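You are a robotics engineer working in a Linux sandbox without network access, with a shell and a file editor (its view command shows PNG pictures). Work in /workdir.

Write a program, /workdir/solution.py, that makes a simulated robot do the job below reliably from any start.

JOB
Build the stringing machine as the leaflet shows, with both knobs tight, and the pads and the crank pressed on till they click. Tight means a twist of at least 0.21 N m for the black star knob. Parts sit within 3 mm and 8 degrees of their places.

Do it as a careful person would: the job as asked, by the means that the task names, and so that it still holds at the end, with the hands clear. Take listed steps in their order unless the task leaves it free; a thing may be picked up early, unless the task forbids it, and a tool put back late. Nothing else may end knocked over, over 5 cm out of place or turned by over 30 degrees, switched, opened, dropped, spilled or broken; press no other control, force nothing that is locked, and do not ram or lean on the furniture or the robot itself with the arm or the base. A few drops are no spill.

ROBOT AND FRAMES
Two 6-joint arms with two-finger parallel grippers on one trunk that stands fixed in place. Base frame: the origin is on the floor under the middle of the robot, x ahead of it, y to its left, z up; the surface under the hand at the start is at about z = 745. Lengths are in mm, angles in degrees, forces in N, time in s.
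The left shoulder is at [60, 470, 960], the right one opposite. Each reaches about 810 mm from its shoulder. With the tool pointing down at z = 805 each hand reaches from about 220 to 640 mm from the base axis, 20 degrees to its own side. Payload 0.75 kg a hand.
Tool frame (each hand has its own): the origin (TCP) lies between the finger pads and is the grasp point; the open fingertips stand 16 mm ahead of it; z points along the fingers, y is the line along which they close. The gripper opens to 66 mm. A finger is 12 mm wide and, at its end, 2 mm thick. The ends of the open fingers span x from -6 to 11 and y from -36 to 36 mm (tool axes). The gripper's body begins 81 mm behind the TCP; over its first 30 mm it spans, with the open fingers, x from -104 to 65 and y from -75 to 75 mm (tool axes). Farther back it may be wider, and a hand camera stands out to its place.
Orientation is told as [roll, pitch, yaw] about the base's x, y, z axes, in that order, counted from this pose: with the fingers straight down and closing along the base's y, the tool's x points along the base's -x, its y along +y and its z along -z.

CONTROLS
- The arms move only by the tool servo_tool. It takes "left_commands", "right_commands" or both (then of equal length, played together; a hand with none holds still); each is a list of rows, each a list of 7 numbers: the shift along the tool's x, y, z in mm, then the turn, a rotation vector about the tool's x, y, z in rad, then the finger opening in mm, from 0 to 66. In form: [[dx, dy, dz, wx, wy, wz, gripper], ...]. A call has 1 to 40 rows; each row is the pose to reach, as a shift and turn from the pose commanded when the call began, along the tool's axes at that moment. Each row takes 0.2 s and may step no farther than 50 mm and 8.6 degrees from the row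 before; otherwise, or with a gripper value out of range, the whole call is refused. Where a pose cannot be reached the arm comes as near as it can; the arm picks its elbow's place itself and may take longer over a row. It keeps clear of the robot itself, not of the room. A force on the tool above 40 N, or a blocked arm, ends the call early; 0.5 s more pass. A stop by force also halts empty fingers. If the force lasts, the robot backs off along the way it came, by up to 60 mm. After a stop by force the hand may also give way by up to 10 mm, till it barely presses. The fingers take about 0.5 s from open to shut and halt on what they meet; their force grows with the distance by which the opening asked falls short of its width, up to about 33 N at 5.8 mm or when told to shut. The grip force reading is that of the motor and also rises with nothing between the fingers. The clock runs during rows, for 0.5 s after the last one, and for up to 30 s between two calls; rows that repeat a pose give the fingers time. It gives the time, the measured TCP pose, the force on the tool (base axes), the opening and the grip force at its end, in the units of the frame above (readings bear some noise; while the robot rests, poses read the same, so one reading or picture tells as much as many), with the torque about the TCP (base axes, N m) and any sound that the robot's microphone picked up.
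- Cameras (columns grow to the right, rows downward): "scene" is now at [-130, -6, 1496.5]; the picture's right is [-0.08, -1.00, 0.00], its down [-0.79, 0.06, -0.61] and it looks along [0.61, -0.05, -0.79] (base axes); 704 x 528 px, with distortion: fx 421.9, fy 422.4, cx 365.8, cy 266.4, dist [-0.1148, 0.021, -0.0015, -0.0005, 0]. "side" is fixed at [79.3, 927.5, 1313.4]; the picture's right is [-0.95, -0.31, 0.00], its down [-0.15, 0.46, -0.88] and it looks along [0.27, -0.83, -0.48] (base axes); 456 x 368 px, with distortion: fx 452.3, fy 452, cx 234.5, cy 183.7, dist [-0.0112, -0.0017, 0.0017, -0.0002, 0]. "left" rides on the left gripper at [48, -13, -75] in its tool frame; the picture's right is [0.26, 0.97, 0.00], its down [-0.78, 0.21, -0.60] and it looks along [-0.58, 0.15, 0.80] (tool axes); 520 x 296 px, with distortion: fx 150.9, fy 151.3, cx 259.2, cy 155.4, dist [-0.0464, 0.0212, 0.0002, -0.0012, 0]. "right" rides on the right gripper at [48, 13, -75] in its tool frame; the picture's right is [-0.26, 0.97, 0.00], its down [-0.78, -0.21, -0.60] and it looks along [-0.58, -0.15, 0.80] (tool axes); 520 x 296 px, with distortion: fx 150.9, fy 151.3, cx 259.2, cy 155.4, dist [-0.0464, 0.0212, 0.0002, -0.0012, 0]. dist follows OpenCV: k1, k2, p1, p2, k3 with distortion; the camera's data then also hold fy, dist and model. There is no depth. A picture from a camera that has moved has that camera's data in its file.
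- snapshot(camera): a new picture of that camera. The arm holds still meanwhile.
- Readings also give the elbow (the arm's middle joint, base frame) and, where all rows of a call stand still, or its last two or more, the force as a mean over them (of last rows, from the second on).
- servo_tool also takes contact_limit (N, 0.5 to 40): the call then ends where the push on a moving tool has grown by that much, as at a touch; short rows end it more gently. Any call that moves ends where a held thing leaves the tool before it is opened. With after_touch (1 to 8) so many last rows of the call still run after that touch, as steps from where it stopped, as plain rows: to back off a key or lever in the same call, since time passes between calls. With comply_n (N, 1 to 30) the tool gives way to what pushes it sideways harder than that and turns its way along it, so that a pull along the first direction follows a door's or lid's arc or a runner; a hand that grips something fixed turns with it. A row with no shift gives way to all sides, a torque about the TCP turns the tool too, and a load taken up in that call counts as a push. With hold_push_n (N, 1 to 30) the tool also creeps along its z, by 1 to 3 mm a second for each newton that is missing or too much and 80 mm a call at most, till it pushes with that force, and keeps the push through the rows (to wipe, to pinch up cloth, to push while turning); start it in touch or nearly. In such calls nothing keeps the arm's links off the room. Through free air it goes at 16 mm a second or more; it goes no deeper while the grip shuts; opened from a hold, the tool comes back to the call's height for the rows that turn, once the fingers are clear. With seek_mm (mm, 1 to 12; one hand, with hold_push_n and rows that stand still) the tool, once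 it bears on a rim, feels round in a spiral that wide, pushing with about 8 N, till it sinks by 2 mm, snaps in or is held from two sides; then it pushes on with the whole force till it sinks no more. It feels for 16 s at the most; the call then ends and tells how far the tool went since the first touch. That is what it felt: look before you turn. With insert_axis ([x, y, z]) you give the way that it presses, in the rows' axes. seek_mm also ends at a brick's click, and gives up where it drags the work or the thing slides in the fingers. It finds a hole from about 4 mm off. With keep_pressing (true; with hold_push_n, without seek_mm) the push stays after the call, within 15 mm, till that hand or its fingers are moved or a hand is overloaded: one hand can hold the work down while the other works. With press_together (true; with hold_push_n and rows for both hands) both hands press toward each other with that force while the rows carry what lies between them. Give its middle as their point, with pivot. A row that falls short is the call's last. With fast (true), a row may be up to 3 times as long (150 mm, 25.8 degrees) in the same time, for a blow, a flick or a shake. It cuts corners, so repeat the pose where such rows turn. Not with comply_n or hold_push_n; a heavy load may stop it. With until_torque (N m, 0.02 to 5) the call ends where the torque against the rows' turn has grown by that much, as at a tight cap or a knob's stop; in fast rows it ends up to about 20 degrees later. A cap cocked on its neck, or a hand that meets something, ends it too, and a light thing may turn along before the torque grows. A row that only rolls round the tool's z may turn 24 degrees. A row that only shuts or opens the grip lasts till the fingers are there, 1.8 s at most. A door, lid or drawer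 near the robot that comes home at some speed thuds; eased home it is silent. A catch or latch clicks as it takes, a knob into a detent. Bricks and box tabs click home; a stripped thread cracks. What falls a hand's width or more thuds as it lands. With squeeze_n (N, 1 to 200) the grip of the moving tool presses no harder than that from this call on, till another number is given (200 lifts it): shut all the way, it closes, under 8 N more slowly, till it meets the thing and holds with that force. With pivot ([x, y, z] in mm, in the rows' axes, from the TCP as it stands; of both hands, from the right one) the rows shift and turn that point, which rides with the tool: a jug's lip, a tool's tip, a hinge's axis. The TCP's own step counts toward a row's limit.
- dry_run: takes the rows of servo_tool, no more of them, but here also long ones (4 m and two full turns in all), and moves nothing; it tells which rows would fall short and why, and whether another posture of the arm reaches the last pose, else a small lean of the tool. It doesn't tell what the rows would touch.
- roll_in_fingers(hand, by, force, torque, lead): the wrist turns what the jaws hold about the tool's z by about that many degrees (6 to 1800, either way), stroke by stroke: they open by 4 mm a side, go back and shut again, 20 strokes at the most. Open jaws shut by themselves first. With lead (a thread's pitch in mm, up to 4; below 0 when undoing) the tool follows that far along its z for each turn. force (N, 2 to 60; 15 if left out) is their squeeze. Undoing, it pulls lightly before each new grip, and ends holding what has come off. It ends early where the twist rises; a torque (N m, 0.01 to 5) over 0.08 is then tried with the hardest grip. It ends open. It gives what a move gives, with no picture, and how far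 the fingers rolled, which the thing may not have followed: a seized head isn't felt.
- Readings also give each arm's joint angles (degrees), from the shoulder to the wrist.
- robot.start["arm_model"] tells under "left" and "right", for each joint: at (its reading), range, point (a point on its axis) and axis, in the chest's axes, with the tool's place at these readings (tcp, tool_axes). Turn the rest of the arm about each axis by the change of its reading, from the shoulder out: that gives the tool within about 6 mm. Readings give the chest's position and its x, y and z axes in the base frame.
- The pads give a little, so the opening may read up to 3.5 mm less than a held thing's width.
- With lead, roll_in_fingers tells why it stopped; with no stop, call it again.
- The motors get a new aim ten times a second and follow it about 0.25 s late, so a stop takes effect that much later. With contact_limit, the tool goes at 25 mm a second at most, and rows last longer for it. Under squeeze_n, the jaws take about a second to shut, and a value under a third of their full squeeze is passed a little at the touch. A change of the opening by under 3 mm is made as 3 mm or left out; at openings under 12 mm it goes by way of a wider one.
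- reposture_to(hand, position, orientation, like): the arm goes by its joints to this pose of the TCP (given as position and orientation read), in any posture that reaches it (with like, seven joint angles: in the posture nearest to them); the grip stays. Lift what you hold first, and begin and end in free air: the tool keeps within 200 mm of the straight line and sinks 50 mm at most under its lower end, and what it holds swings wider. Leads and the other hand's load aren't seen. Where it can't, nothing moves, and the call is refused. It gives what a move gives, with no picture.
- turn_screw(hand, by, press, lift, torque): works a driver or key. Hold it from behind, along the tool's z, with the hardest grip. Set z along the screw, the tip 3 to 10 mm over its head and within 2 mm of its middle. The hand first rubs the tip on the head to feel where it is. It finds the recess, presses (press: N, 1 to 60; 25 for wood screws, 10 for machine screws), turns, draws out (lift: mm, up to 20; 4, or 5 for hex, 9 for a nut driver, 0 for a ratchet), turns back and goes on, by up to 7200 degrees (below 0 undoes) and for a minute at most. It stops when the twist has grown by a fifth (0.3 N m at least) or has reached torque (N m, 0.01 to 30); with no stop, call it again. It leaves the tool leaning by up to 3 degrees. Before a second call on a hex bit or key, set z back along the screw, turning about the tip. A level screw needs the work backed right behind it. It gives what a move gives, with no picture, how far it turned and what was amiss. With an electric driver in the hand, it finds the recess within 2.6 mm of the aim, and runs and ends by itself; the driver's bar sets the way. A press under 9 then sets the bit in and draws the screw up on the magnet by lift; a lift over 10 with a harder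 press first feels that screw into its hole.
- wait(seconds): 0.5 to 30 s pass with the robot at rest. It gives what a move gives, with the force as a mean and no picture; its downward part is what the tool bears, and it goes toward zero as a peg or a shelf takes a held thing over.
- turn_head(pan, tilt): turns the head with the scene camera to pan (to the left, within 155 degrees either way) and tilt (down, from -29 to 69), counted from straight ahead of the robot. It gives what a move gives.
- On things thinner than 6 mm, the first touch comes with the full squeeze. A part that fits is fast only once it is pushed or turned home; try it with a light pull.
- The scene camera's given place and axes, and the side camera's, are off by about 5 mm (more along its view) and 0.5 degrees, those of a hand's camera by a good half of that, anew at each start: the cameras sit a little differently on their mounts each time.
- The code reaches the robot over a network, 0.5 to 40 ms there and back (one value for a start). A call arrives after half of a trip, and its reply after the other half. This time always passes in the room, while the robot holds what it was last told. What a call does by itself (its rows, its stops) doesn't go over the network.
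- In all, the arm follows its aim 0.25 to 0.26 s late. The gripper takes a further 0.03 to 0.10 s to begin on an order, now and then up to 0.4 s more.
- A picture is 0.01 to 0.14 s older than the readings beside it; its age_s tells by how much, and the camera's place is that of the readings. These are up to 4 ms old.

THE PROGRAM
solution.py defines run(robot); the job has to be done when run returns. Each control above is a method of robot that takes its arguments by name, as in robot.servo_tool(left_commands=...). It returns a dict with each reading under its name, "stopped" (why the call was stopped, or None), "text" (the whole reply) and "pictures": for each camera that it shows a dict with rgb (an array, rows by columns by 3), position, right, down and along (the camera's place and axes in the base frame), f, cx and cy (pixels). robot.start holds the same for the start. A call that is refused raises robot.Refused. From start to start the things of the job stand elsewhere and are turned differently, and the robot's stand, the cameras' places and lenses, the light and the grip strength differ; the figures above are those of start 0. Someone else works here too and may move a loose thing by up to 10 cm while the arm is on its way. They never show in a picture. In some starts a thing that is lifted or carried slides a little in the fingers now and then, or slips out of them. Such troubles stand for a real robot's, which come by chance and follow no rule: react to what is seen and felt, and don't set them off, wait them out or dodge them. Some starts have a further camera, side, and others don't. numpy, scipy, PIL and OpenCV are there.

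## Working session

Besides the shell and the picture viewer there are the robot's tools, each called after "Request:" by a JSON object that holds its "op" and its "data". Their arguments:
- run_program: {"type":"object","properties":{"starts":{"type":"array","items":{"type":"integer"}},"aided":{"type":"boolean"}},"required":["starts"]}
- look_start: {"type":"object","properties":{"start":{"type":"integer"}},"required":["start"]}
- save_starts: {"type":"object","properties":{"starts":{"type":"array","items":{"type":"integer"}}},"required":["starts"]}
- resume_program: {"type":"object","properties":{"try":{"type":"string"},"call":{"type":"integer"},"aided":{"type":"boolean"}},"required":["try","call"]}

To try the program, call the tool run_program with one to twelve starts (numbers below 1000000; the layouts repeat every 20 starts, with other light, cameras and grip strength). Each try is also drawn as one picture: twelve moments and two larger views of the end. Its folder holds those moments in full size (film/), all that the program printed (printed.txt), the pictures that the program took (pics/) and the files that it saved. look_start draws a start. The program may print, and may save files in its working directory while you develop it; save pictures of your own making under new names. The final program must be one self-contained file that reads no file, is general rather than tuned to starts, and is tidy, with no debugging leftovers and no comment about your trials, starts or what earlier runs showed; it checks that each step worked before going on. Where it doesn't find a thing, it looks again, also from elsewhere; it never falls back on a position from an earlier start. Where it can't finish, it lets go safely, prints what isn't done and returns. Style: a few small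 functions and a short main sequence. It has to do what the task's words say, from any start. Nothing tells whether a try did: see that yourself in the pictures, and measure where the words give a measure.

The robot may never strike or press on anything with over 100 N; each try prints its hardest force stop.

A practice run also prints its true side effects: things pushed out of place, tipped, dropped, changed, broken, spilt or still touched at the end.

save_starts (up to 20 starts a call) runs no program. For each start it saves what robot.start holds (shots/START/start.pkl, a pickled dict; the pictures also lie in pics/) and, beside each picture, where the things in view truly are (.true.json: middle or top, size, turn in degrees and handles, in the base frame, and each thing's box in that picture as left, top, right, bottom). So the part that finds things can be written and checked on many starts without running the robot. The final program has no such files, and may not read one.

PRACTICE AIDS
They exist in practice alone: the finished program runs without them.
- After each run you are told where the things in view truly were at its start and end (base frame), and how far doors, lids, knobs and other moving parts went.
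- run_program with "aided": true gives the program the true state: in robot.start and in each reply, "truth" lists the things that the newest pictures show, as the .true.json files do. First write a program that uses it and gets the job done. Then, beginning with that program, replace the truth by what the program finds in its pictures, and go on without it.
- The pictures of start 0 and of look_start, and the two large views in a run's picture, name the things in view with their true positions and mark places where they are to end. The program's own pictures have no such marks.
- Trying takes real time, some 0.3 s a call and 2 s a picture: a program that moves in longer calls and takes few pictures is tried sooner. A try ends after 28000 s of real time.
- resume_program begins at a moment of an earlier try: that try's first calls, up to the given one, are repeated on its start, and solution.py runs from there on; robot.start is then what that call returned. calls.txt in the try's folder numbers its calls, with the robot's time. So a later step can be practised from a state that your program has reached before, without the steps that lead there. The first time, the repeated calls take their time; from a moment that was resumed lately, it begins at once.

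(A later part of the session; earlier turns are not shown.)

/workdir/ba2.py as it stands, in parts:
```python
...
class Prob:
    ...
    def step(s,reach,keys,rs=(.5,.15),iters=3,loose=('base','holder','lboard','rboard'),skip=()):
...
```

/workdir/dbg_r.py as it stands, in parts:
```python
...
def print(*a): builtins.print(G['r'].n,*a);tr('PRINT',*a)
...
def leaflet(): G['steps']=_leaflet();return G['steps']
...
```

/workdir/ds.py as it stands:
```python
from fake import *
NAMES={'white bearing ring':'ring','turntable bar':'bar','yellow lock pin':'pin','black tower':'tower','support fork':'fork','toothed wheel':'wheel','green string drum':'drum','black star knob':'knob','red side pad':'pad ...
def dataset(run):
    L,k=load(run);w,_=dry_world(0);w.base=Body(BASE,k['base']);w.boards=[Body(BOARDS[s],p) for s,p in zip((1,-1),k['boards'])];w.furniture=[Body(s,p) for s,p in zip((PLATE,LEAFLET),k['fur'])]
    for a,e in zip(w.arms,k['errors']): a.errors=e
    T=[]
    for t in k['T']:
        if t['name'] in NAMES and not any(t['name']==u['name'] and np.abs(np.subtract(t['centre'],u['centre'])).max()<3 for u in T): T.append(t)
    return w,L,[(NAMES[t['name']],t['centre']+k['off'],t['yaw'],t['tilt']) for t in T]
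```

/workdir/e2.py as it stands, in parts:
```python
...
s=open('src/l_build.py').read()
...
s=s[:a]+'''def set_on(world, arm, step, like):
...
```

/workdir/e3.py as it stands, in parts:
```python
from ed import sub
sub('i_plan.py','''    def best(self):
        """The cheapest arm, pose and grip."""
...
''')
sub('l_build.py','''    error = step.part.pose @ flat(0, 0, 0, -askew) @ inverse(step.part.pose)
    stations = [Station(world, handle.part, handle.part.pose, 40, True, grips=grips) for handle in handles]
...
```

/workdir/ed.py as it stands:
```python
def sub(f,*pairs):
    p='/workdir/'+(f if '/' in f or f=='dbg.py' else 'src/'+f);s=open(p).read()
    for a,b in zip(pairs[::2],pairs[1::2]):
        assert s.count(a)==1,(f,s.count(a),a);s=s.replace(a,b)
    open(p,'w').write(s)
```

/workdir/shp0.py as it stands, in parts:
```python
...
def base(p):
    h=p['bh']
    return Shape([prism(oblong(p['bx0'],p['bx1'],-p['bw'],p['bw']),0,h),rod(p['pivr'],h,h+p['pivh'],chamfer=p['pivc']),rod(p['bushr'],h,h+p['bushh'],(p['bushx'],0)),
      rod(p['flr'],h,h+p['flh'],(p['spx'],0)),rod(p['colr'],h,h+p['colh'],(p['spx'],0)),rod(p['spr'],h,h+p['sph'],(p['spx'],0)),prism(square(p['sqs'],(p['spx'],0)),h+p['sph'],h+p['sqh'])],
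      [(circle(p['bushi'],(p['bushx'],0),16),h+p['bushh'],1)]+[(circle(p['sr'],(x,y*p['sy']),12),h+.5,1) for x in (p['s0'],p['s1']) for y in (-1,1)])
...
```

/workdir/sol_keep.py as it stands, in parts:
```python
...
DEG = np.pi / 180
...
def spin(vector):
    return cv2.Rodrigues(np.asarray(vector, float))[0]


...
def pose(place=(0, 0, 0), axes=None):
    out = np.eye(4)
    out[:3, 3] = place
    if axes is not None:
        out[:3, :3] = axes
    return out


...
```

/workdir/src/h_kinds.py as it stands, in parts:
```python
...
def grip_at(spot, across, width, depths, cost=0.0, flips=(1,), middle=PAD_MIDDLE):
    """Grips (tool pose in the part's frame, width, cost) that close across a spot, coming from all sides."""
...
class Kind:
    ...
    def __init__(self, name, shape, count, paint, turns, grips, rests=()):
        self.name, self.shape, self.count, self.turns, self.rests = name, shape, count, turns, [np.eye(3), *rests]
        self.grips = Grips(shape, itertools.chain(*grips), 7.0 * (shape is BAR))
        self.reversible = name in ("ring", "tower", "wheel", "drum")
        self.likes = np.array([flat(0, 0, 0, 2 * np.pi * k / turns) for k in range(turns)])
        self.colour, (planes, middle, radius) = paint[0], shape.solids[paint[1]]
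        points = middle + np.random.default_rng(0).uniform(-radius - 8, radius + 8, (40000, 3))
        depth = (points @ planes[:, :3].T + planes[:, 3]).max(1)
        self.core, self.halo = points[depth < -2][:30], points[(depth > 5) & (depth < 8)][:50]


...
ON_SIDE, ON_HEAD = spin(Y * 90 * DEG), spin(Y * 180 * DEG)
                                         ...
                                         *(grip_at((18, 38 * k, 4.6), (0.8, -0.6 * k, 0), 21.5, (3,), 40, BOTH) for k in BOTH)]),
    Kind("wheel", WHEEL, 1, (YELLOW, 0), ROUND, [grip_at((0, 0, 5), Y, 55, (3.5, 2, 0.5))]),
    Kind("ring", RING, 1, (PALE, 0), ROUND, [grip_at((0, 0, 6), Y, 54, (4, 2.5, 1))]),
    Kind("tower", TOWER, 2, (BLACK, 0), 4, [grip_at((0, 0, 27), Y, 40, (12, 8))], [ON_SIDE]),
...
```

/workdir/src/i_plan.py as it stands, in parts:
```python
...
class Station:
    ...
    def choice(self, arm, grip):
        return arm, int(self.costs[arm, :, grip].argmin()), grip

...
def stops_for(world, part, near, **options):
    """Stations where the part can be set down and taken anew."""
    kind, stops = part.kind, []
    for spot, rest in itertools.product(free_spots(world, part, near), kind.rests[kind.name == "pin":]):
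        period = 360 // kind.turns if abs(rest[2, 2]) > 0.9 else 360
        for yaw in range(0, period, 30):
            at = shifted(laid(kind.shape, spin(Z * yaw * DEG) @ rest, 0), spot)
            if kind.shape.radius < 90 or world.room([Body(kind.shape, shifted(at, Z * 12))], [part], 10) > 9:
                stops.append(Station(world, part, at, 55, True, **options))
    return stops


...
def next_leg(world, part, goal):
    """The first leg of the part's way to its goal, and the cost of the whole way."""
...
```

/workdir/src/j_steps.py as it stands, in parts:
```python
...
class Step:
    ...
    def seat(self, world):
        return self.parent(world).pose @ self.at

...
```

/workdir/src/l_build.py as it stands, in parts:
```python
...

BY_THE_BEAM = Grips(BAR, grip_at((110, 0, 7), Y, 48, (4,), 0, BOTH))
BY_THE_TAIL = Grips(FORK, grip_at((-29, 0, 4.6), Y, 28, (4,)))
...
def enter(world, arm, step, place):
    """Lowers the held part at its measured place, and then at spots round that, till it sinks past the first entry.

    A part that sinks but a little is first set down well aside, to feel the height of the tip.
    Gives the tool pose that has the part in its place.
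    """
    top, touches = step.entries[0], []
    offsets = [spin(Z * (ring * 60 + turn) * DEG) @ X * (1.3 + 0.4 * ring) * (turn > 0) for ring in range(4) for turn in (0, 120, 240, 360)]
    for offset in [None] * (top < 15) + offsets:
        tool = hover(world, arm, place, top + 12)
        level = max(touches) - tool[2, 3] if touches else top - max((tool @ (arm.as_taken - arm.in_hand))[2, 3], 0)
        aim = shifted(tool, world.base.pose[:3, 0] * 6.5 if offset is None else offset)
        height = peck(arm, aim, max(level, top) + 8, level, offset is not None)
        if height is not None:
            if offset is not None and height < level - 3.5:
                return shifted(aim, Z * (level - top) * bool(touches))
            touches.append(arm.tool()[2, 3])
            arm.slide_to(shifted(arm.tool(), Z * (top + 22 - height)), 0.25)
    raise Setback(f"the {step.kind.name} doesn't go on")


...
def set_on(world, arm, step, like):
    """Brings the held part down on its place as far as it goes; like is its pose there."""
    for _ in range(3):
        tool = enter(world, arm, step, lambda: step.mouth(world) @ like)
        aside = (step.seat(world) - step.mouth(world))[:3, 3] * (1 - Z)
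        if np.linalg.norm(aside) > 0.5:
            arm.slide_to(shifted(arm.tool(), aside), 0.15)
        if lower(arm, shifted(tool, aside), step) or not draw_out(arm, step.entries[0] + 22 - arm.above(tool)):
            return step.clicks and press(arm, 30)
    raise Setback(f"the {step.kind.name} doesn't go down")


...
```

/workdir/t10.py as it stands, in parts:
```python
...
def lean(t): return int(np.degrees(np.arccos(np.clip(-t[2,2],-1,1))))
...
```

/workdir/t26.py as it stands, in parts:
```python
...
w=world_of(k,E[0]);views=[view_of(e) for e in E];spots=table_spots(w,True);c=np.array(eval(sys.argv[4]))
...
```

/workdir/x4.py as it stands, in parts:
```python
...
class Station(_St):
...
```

```bash
cd /workdir && cat src/h_search.py && cat t26.py
```

```text
# ---------------------------------------------------------------- finding loose parts

CELL, BINS = 3.0, 8
FLOORS = (TABLE, TABLE + BOARD, TABLE + DECK, TABLE + DECK + 26)


def paints(view, base):
    """For each pixel, how much it looks like each of the parts' colours."""
    if view.paints is not None:
        return view.paints
    red, green, blue = np.moveaxis((view.smooth + 3) / (table_grey(view, base) + 3), 2, 0)
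    light = (red + green + blue) / 3

    def over(value, limit, spread):
        return np.clip((value - limit) / spread + 0.5, 0, 1)

    plain = over(blue / red, 0.68, 0.2) * over(red / blue, 0.75, 0.2) * over(red / green, 0.8, 0.1)
    view.paints = np.dstack([over(red / green, 1.8, 0.4), over(green / blue, 2.15, 0.5) * over(green / red, 0.62, 0.1),
                             over(green / red, 1.25, 0.2) * over(green / blue, 1.2, 0.2), plain * over(-light, -0.55, 0.15),
                             plain * over(light, 0.55, 0.15), over(red / blue, 1.5, 0.3) * over(green / red, 0.6, 0.1)]).astype(np.float16)
    return view.paints


class Evidence:
    """Colours and level edges in a grid of cells over the table, as a mean over several pictures."""

    def __init__(self, world, views, spots, height):
        self.corner = np.r_[spots[:, :2].min(0) - 60, TABLE]
        xs, ys = (np.arange(self.corner[k], spots[:, k].max() + 60, CELL) for k in (0, 1))
        self.grid = np.stack(np.meshgrid(xs, ys, indexing="ij"), -1)
        self.wanted = cKDTree(spots[:, :2]).query(self.grid)[0] < 50
        sums = np.zeros((int(height / CELL) + 1, len(xs), len(ys), 9), np.float32)
        covers = world.furniture[:1] + [part for part in world.built if part.shape is not BAR]
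        for view in views:
            layers = np.dstack([paints(view, world.base), view.free_of(covers)]).astype(np.float32)
            for k, total in enumerate(sums):
                points = level(self.grid[::4, ::4].reshape(-1, 2) + 1.5 * CELL, TABLE + k * CELL)
                rays = points - view.pose[:3, 3]
                span = np.linalg.norm(rays, axis=1)
                worth = np.minimum(view.focal[0] / span, 0.7) ** 2 * np.clip(-rays[:, 2] / span * 2 - 0.9, 0, 1)
                coarse = np.c_[view.pixels(points), worth].reshape(*self.grid[::4, ::4].shape[:2], 3).astype(np.float32)
                fine = cv2.resize(coarse, None, fx=4, fy=4)[:len(xs), :len(ys)]
                where = np.ascontiguousarray(fine[..., :2])
                colours = cv2.remap(view.smooth, where, None, cv2.INTER_LINEAR, borderMode=cv2.BORDER_REPLICATE)
                shares = np.dstack([cv2.remap(part, where, None, cv2.INTER_LINEAR) for part in (layers[..., :4], layers[..., 4:])])
                total += np.dstack([shares[..., :6], *self.steps(colours), 1 + 0 * fine[..., 2]]) * (shares[..., 6:] * fine[..., 2:])
        means = np.moveaxis(sums[..., :8] / (sums[..., 8:] + 0.08), -1, 0)
        turns = np.arange(BINS, dtype=np.float32) * 2 * np.pi / BINS
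        self.maps = np.array([*means[:6], *(means[6] * np.cos(t) + means[7] * np.sin(t) for t in turns)], np.float32)

    @staticmethod
    def steps(colours):
        """The strength of the edges times the cosine and the sine of twice their heading."""
        dx, dy = (cv2.Sobel(np.sqrt(colours), cv2.CV_32F, *order) for order in ((0, 1), (1, 0)))
        xx, yy, xy = (cv2.transform(a * b, np.ones((1, 3))) for a, b in ((dx, dx), (dy, dy), (dx, dy)))
        return (yy - xx) / (xx + yy + 12), -2 * xy / (xx + yy + 12)

    def score(self, kind, at):
        """How well the part fits at each cell, set at the given pose from there."""
        shape, turn = kind.shape, at[:3, :3]
        tangents = shape.tangents @ turn.T
        rows = np.flatnonzero(shape.sharp & (abs(tangents[:, 2]) < 0.3) & (np.maximum(shape.n0 @ turn[2], shape.n1 @ turn[2]) > 0.7))
        rows = rows[shape.hides(turn[2] * 1e3, shape.points[rows]) == 0]
        rows = rows[::len(rows) // 70 + 1]
        headings = np.round(np.arctan2(tangents[rows, 1], tangents[rows, 0]) / np.pi * BINS).astype(int) % BINS
        halo = carry(at, kind.halo)
        worth = 0.4 if kind.colour in (PALE, BROWN) else 1.0
        total = np.zeros(self.grid.shape[:2], np.float32)
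        for points, channels, weight in ((carry(at, shape.points[rows]), 6 + headings, len(rows) / (len(rows) + 20)),
                                         (carry(at, kind.core), [kind.colour] * 99, worth),
                                         (halo[halo[:, 2] > 0], [kind.colour] * 99, -worth * (worth == 1))):
            for (i, j, k), channel in zip(np.round(points / CELL).astype(int), channels):
                cut = self.maps[channel, min(k, self.maps.shape[1] - 1), max(i, 0):, max(j, 0):]
                part = total[max(-i, 0):, max(-j, 0):][:len(cut), :cut.shape[1]]
                part += cut[:len(part), :part.shape[1]] * np.float32(weight / len(points))
        return total

    def likely(self, kind, floors, count):
        """For the best few places, the best pose in each way of lying."""
        tries = []
        for rest in kind.rests:
            period = 360 / kind.turns if abs(rest[2, 2]) > 0.9 else 360
            yaws = np.arange(0, period, min(20, 330 / kind.shape.radius) if period > 15 else period)
            poses = [laid(kind.shape, spin(Z * yaw * DEG) @ rest, floor - TABLE) for yaw in yaws for floor in floors]
            scores = np.array([self.score(kind, at) for at in poses])
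            tries.append((scores.max(0), scores.argmax(0), poses))
        best, places = np.where(self.wanted, np.max([t[0] for t in tries], 0), -9), []
        for _ in range(count):
            apart = np.linalg.norm(self.grid - self.grid[np.unravel_index(best.argmax(), best.shape)], axis=2)
            cells = [np.unravel_index(np.where(apart < 12, scores, -9).argmax(), apart.shape) for scores, _, _ in tries]
            places += [shifted(poses[which[cell]], np.r_[self.grid[cell], TABLE])
                       for cell, (scores, which, poses) in zip(cells, tries) if scores[cell] > max(0.75 * best.max(), 0.4)]
            best[apart < max(16, 0.5 * kind.shape.radius)] = -9
        return places

    def rule_out(self, part):
        """Nothing else lies where this part does."""
        points = carry(part.pose, part.shape.points)[:, :2]
        self.wanted &= cKDTree(points).query(self.grid, distance_upper_bound=9)[0] > 8


def laid(shape, axes, floor):
    """The pose with these axes that has the shape's middle over the origin and its lowest point on the floor."""
    return pose(np.r_[-(axes @ shape.middle)[:2], floor - (shape.corners @ axes[2]).min()], axes)


def leanings(world, shape, at):
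    """The pose set down on what is under it: as it is and, across an edge, also tipped toward the lower side."""
    middle, ways = carry(at, shape.middle), level(circle(1), 0)
    heights = world.ground(middle + ways * min(shape.radius, 50))
    downhill = unit((heights.mean() - heights) @ ways)
    poses = []
    for tilt in (0, 8, 18, 30)[:1 + 2 * (np.ptp(heights) > 0) + (np.ptp(heights) > 20)]:
        turned = pose(middle) @ pose(axes=spin(np.cross(Z, downhill) * tilt * DEG)) @ pose(-middle) @ at
        points = carry(turned, shape.points)
        poses.append(shifted(turned, Z * (world.ground(points) - points[:, 2]).max()))
    return poses + [at] if abs(poses[0][2, 3] - at[2, 3]) > 3 else poses


def bore_on_top(pad, views, blockers):
    """Above zero if the pictures show the dark bore in the pad's top end rather than in its foot."""
    votes = 0.0
    for view, (height, sign) in itertools.product(views, ((0, -1), (20, 1))):
        points = carry(pad.pose, level(np.r_[circle(1.5, sides=8), circle(6.2, sides=8)], height))
        sight, pixels = view.pose[:3, 3] - points[0], view.pixels(points)
        if view.inside(pixels).all() and view.unhidden(points, blockers + view.blockers).all():
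            middle, rim = np.median(view.colours(pixels)[:, 0].reshape(2, 8), axis=1)
            votes += sign * (0.78 - middle / (rim + 1)) * max(sign * pad.pose[:3, 2] @ unit(sight) - 0.3, 0) / (sight @ sight)
    return votes


def refit(world, part, views):
    """Fits a loose part to several pictures, lays it exactly level if it nearly is, and notes its merit."""
    kind, blockers = part.kind, world.things([part]) + world.furniture[:1]
    part.guess, part.sure = part.pose, sureness([6, 6, 4], [10, 10, 15])
    fit(views, [part], blockers, (5, 3, 2, 1.5), still=True)
    if (kind.reversible and part.pose[2, 2] < 0) or (kind.name == "pad" and bore_on_top(part, views, blockers) > 0):
        part.pose = part.pose @ pose(2 * part.shape.middle, ON_HEAD)
    axes = part.pose[:3, :3]
    up = max((like[:3, :3] @ rest[2] for rest in kind.rests for like in kind.likes), key=lambda up: up @ axes[2])
    floor = min(FLOORS, key=lambda z: abs(z - carry(part.pose, part.shape.corners)[:, 2].min()))
    even = shifted(laid(part.shape, spin(np.cross(axes @ up, Z)) @ axes, floor), part.middle() * [1, 1, 0])
    part.even = abs(carry(even - part.pose, part.shape.corners)[:, 2]).max() < 2.6 + part.shape.radius / 80
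    if part.even:
        part.pose = part.guess = even
        part.sure = sureness([4, 4, 0.05], [0.05, 0.05, 10])
        fit(views, [part], blockers, (2, 1.5), still=True)
    part.sure, part.merit = None, merit(world, part, views)
    part.pose = shifted(part.pose, Z * max(0, TABLE - carry(part.pose, part.shape.corners)[:, 2].min()))
    return part


def merit(world, part, views):
    """How well the pictures bear the part out, in its edges and its colour; 0 to 1."""
    blockers = world.things([part, *world.boards]) + world.furniture[:1]
    borne, shown = agreement(views, [part], blockers)
    core, shares = carry(part.pose, part.kind.core), [0.5]
    for view in views:
        pixels = view.pixels(core)
        column, row = pixels[view.inside(pixels) & view.unhidden(core, blockers + view.blockers)].round().astype(int).T
        shares += list(paints(view, world.base)[row, column, part.kind.colour].astype(float))
    return borne / (shown + 3) * min(1, 0.4 + np.mean(shares))


def improved(world, part, views):
    """The part refitted, also turned by quarters about its thickest piece or slid along its length if that fits better."""
    best, centre = refit(world, Part(part.kind, part.pose), views), pose(part.kind.core.mean(0))
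    changes = [centre @ pose(axes=spin(turn * 90 * DEG)) @ inverse(centre) for turn in (X, -X, Y, -Y, 2 * X, 2 * Y, Z / 3)
               if len(part.kind.rests) > 1] + [pose(X * by) for by in (-30, -20, -10, 10, 20, 30) if part.shape is BAR]
    for _ in range(2):
        start = best
        for change in changes:
            best = max(best, refit(world, Part(part.kind, start.pose @ change), views), key=lambda p: p.merit)
        if best.merit < start.merit + 0.03:
            break
    return best


def best_views(views, spot, count=6):
    views = [view for view in views if view.inside(view.pixels(spot[None]), 8)[0] and view.unhidden(spot[None], view.blockers)[0]]
    return sorted(views, key=lambda view: np.sum((view.pose[:3, 3] - spot) ** 2) ** 1.5
                  / view.focal[0] ** 2 / max(view.pose[2, 3] - spot[2], 1))[:count]


def has_room(world, part):
    core = carry(part.pose, part.kind.core)
    return all(other.shape.distance(carry(inverse(other.pose), core), 0) > -1.5 for other in world.things())


def find_parts(world, views, spots, floors=FLOORS[:2]):
    """Adds to the loose parts those that are missing and that the views show near the spots."""
    evidence = Evidence(world, views, spots, max(floors) - TABLE + 48)
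    for part in world.loose:
        evidence.rule_out(part)
    for kind in filter(world.lacking, KINDS.values()):
        found = []
        for at in evidence.likely(kind, floors, world.lacking(kind) + 2):
            seen = best_views(views, carry(at, kind.shape.middle))
            found += [refit(world, Part(kind, start), seen) for start in leanings(world, kind.shape, at) if seen]
        for part in sorted(found, key=lambda p: -p.merit):
            if world.lacking(kind) and part.merit > 0.3 and has_room(world, part):
                part = part if part.plain() else improved(world, part, best_views(views, part.middle()))
                if part.merit > 0.42 and has_room(world, part):
                    world.loose.append(part)
                    evidence.rule_out(part)
# replay a search offline on logged views
from rv import *
import time
k=load_run(sys.argv[1]);lo,hi=int(sys.argv[2]),int(sys.argv[3])
E=[e for e in k['views'] if lo<=e['n']<=hi and e['src']]
w=world_of(k,E[0]);views=[view_of(e) for e in E];spots=table_spots(w,True);c=np.array(eval(sys.argv[4]))
spots=spots[np.linalg.norm(spots[:,:2]-c,axis=1)<float(sys.argv[5])]
n=len(w.loose);t=time.time();print(w.missing()[0].name,len(views));find_parts(w,views,spots,FLOORS)
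print(time.time()-t,[(p.kind.name,p.middle().round(),p.pose[:3,2].round(2),round(p.merit,2),p.even) for p in w.loose[n:]])
```

```bash
cd /workdir && cp -r src src_bak7 && python3 - <<'E'
from ed import sub
sub('h_kinds.py','''        self.reversible = name in ("ring", "tower", "wheel", "drum")
''','''        self.reversible, self.disc = name in ("ring", "tower", "wheel", "drum"), name in ("ring", "wheel")
        self.steady_rests = self.rests[:1] if self.disc else self.rests[name == "pin":]
''','''[grip_at((0, 0, 5), Y, 55, (3.5, 2, 0.5))]),''','''[grip_at((0, 0, 5), Y, 55, (3.5, 2, 0.5))], [ON_SIDE]),''',
'''[grip_at((0, 0, 6), Y, 54, (4, 2.5, 1))]),''','''[grip_at((0, 0, 6), Y, 54, (4, 2.5, 1))], [ON_SIDE]),''')
sub('i_plan.py','''kind.rests[kind.name == "pin":]):''','''kind.steady_rests):''')
sub('l_build.py','''    offsets = [spin(Z * (ring * 60 + turn) * DEG) @ X * (1.3 + 0.4 * ring) * (turn > 0) for ring in range(4) for turn in (0, 120, 240, 360)]
''','''    offsets = [DRIFT * -arm.side + spin(Z * (ring * 60 + turn) * arm.side * DEG) @ X * (1.3 + 0.4 * ring) * (turn > 0)
               for ring in range(4) for turn in (0, 120, 240, 360)]
''','''BY_THE_BEAM =''','''DRIFT = -0.7 * Y  # how the left hand strays as it comes down and bears; the right one strays the other way
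BY_THE_BEAM =''','''    """Brings the held part down on its place as far as it goes; like is its pose there."""
    for _ in range(3):''','''    """Brings the held part down on its place as far as it goes; like is its pose there.

    A disc that catches swings round in the fingers, so it has one try for each grip.
    """
    for _ in range(1 if step.kind.disc else 3):''')
E
./mk.sh dbg.py; python3 t26.py 051_start83 1060 1089 "[477,-79]" 130; cat t10.py; cat rv.py
```

```text
from ds import *
import sys,os
def truth_parts(w,T):
    out=[]
    for t in T:
        if t['name'] not in NAMES: continue
        k=KINDS[NAMES[t['name']]];c=np.array(t['centre'],float)
        if any(p.kind is k and np.linalg.norm(p.middle()-c)<5 for p in out): continue
        R=spin(Z*t['yaw']*DEG)
        if t['tilt']>45: R=R@(k.rests[1] if k.name=='crank' else spin(Z*np.pi/2)@k.rests[1])
        p=Part(k,laid(k.shape,R,0));p.pose=shifted(p.pose,c*[1,1,0]);L=leanings(w,k.shape,p.pose);p.pose=min(L[:3],key=lambda a:abs(carry(a,k.shape.middle)[2]-c[2]));out.append(p)
    return out+[Part(KINDS['holder'],w.boards[0].pose@flat(-105,-65,9))]
def lean(t): return int(np.degrees(np.arccos(np.clip(-t[2,2],-1,1))))
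if __name__=='__main__':
 for s in map(int,sys.argv[1:]):
    w,T=dry_world(s);w.loose=truth_parts(w,T);w.base.pose=shifted(w.base.pose,np.array(eval(os.environ.get("SH","0,0,0"))));o='';t0=time.time()
    for st in leaflet():
        seat=st.seat(w);side=st.side(w);beside=[];h=''
        if side:
            hold=holding_pose(w,w.arms[int(side>0)],seat[:3,3])
            if hold is None: h='NOH'
            else:
                beside=hand_at(hold,0)
                if lean(hold)>35: h='h%d'%lean(hold)
        part=max((p for p in w.loose if p.kind is st.kind),key=lambda p:p.middle()[1]*side)
        goal=Station(w,part,seat,st.entries[0]+22,False,side,beside,swings=range(-30,31,10) if st.kind.name=='bar' else (0,));cost,legs=next_leg(w,part,goal)
        o+=' %s%s'%(st.kind.name[:3],'%.0f'%cost)
        if st.kind.name=='bar': o+=str([(round(wrapped(yaw_of(inverse(seat)@t.poses[t.choice(a,g)[1]]),np.pi)/DEG),round(w.arms[a].joints_to(t.tools[t.choice(a,g)[1:]])[2]/DEG),round(w.arms[a].joints_to(f.tools[f.choice(a,g)[1:]])[2]/DEG),lean(t.tools[t.choice(a,g)[1:]]),float(part.kind.grips.costs[g])) for f,t,a,g in legs])
        if cost>18: o+='('+','.join('%s%d>%d'%('LR'[a],lean(f.tools[f.choice(a,g)[1:]]),lean(t.tools[t.choice(a,g)[1:]])) for f,t,a,g in legs)+')'
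        w.loose.remove(part);o+=h
        part.pose=seat;st.part=part;w.built.append(part)
        if st.kind.name=='knob':
            try: k=plan_strokes(w,w.arms[int(side<0)],part,seat,beside);o+='[%d,%d]'%(k.span,lean(k.grip))
            except Setback: o+='[NOSTROKE]'
    print(s,'%.0fs'%(time.time()-t0),o,flush=True)
from off import *
import json,sys
def load_run(run):
    d=glob.glob(f'/workdir/runs/{run}*')[0];k=pickle.load(open(d+'/views.pkl','rb'));js=sorted(glob.glob(d+'/pics/*_left.json')+glob.glob(d+'/pics/*_right.json'))
    P=[(j,json.load(open(j))) for j in js if not os.path.basename(j).startswith('000')]
    for e in k['views']:
        c=[(j,p) for j,p in P if np.abs(np.array(p['position'])-e['told'][:3,3]).max()<.06]
        e['src']=c[0] if c else None
    return k
def view_of(e):
    j,p=e['src'];v=View(dict(p,rgb=cv2.imread(j[:-5]+'.png')[:,:,::-1].copy()));v.pose=v.guess=e['pose'];v.tool,v.gap,v.joints=e['tool'],e['gap'],e['joints']
    v.blockers=[Body(FINGERS[s], v.tool @ pose((0, s * v.gap / 2, 0)), margin=2.5) for s in (1, -1)];return v
def bodies_of(k,e):
    B=[Body(BASE,k['base'])]+[Body(KINDS[p[0]].shape,p[1]) for p in e['loose']+e['built']];h=e['held'][e['hand']=='right']
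    if h: B.append(Body(KINDS[h[0]].shape,e['pose']@inverse(nudged(camera_mount(1 if e['hand']=='left' else -1),k['errors'][e['hand']=='right'][12:]))@h[1]))
    return B
def world_of(k,e):
    from fake import dry_world
    w,_=dry_world(0);w.base=Body(BASE,k['base']);w.boards=[Body(BOARDS[s],p) for s,p in zip((1,-1),k['boards'])];w.furniture=[Body(s,p) for s,p in zip((PLATE,LEAFLET),k['fur'])]
    for a,x in zip(w.arms,k['errors']): a.errors=x
    for n,p,m,ev,i in e['loose']: q=Part(KINDS[n],p);q.merit,q.even,q.inspected=m,ev,i;w.loose.append(q)
    w.built=[Part(KINDS[n],p) for n,p in e['built']];return w
if __name__=='__main__':
    k=load_run(sys.argv[1]);lo,hi=int(sys.argv[2]),int(sys.argv[3]);z=float(sys.argv[4]) if len(sys.argv)>4 else 1
    E=[e for e in k['views'] if lo<=e['n']<=hi and e['src']];box=(130,20,390,280) if z>1 else None
    grid([draw(view_of(e),bodies_of(k,e) if len(sys.argv)<6 else [],int(z),box,tag='%d %s'%(e['n'],e['hand'])) for e in E],min(len(E),3),'v/rv.png')Traceback (most recent call last):
  File "/workdir/t26.py", line 8, in <module>
    n=len(w.loose);t=time.time();print(w.missing()[0].name,len(views));find_parts(w,views,spots,FLOORS)
                                       ~~~~~~~~~~~^^^
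IndexError: list index out of range
```

```bash
cd /workdir && python3 t26.py 051_start83 1072 1089 "[477,-79]" 130; python3 rv.py 051_start83 1062 1089 1
```

```text
wheel 7
2.2709338665008545 [('wheel', array([501., -76., 807.]), array([ 0.4 , -0.92,  0.  ]), np.float64(0.65), np.False_)]
```

View /workdir/v/rv.png

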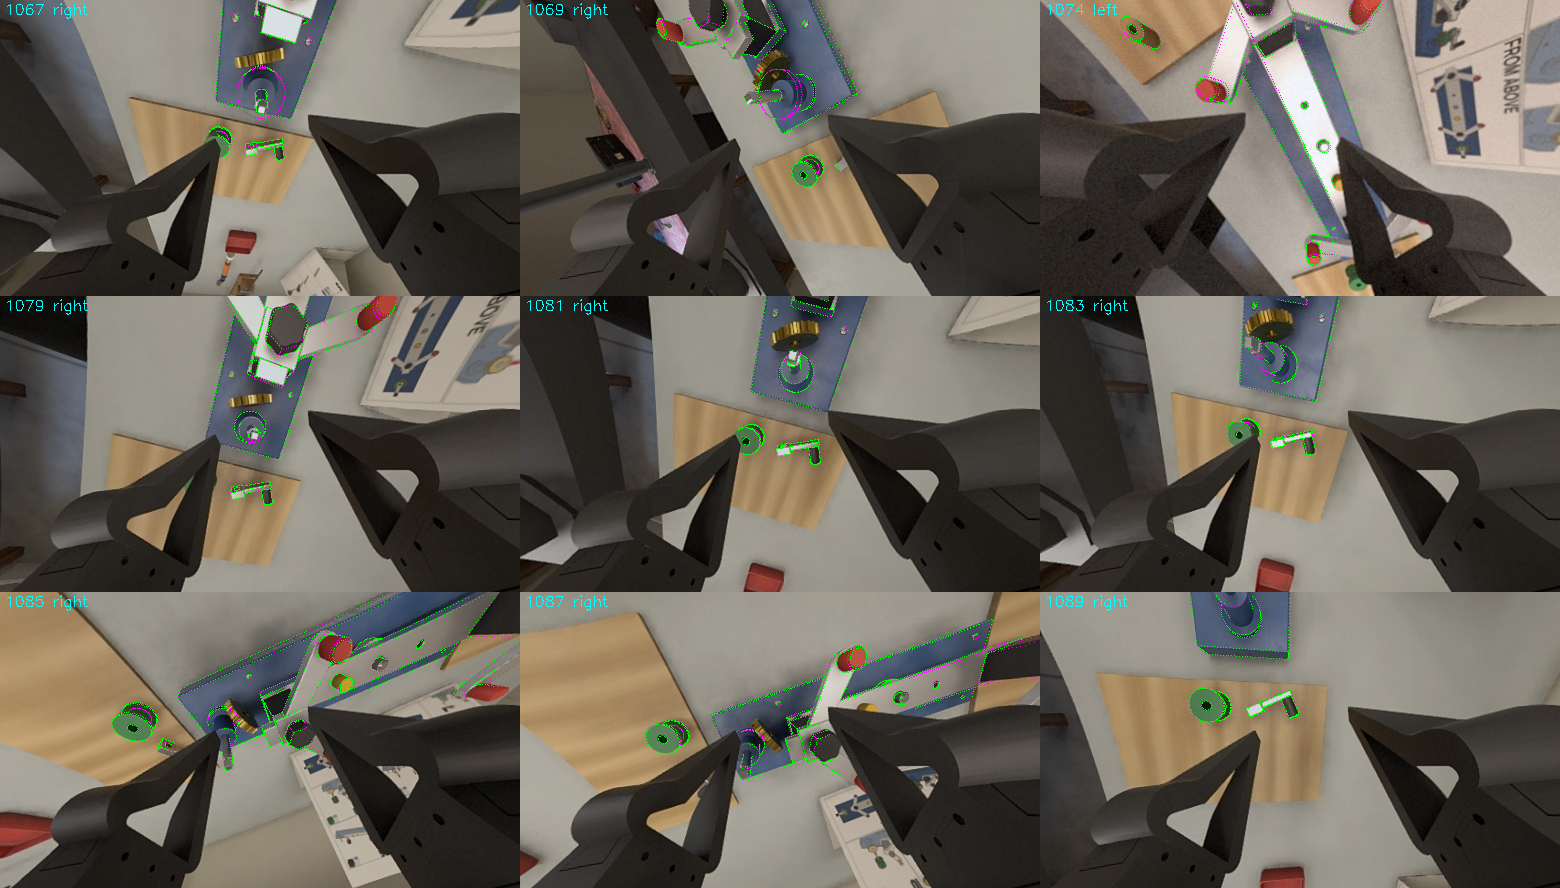

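```bash
cd /workdir && cat >> t26.py <<'E'
from t10 import lean
for p in w.loose[n:]:
    st=[s for s in leaflet() if s.kind is p.kind and s.on is None]
    if st:
        st=st[0];print(w.base.pose[:3,3]);goal=Station(w,p,st.seat(w),st.entries[0]+22,False);cost,legs=next_leg(w,p,goal)
        print(cost,[('LR'[a],lean(f.tools[f.choice(a,g)[1:]]),lean(t.tools[t.choice(a,g)[1:]]),t is goal) for f,t,a,g in legs])
E
python3 t26.py 051_start83 1072 1089 "[477,-79]" 130; cat t30.py; time python3 t30.py wheel ring
```

```text
wheel 7
2.2860050201416016 [('wheel', array([501., -76., 807.]), array([ 0.4 , -0.92,  0.  ]), np.float64(0.65), np.False_)]
[510.89 127.5  745.  ]
10.000038811955232 [('R', 41, 49, True)]
# regression on logged inspections
from rv import *
import re,time
def cases(runs):
  for d in runs:
    k=None
    for l in open(d+'/trace.txt'):
        m=re.match(r'(\d+)/\d+ inspect (\w+) (\S+) (\w+) \[(.*?)\] \[(.*?)\] T\[(.*?)\] y(\S+) t(\S+)',l)
        if m and (len(sys.argv)<2 or m[2] in sys.argv[1].split(',')):
            k=k or load_run(os.path.basename(d));n=int(m[1]);E=[e for e in k['views'] if e['n']<=n][-3:]
            if not all(e['src'] for e in E): continue
            mid=np.array(m[5].split(),float);T=mid+np.array(m[7].split(),float)
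            w=world_of(k,E[0]);c=[p for p in w.loose if p.kind.name==m[2]]
            if not c: continue
            p=min(c,key=lambda p:np.linalg.norm(p.middle()-mid));w.loose.remove(p)
            yield d[5:],n,w,p,[view_of(e) for e in E],T,float(m[3]),mid,m[9]
if __name__=='__main__':
  for d,n,w,p,views,T,m0,mid,tilt in cases(sorted(glob.glob('runs/04[289]_*')+glob.glob('runs/05[1-9]_*'))):
    t=time.time();s=improved(w,p,views)
    if abs(T-mid)[2]>2.5 or abs(T-s.middle())[2]>2.5 or m0<.45 or abs(s.merit-m0)>.04: print(d,n,p.kind.name,'t',tilt,'was %.2f'%m0,(T-mid).round(1),'now %.2f'%s.merit,(T-s.middle()).round(1),s.even,'%.1fs'%(time.time()-t),flush=True)
real	0m6.034s
user	0m6.176s
sys	0m0.096s
```

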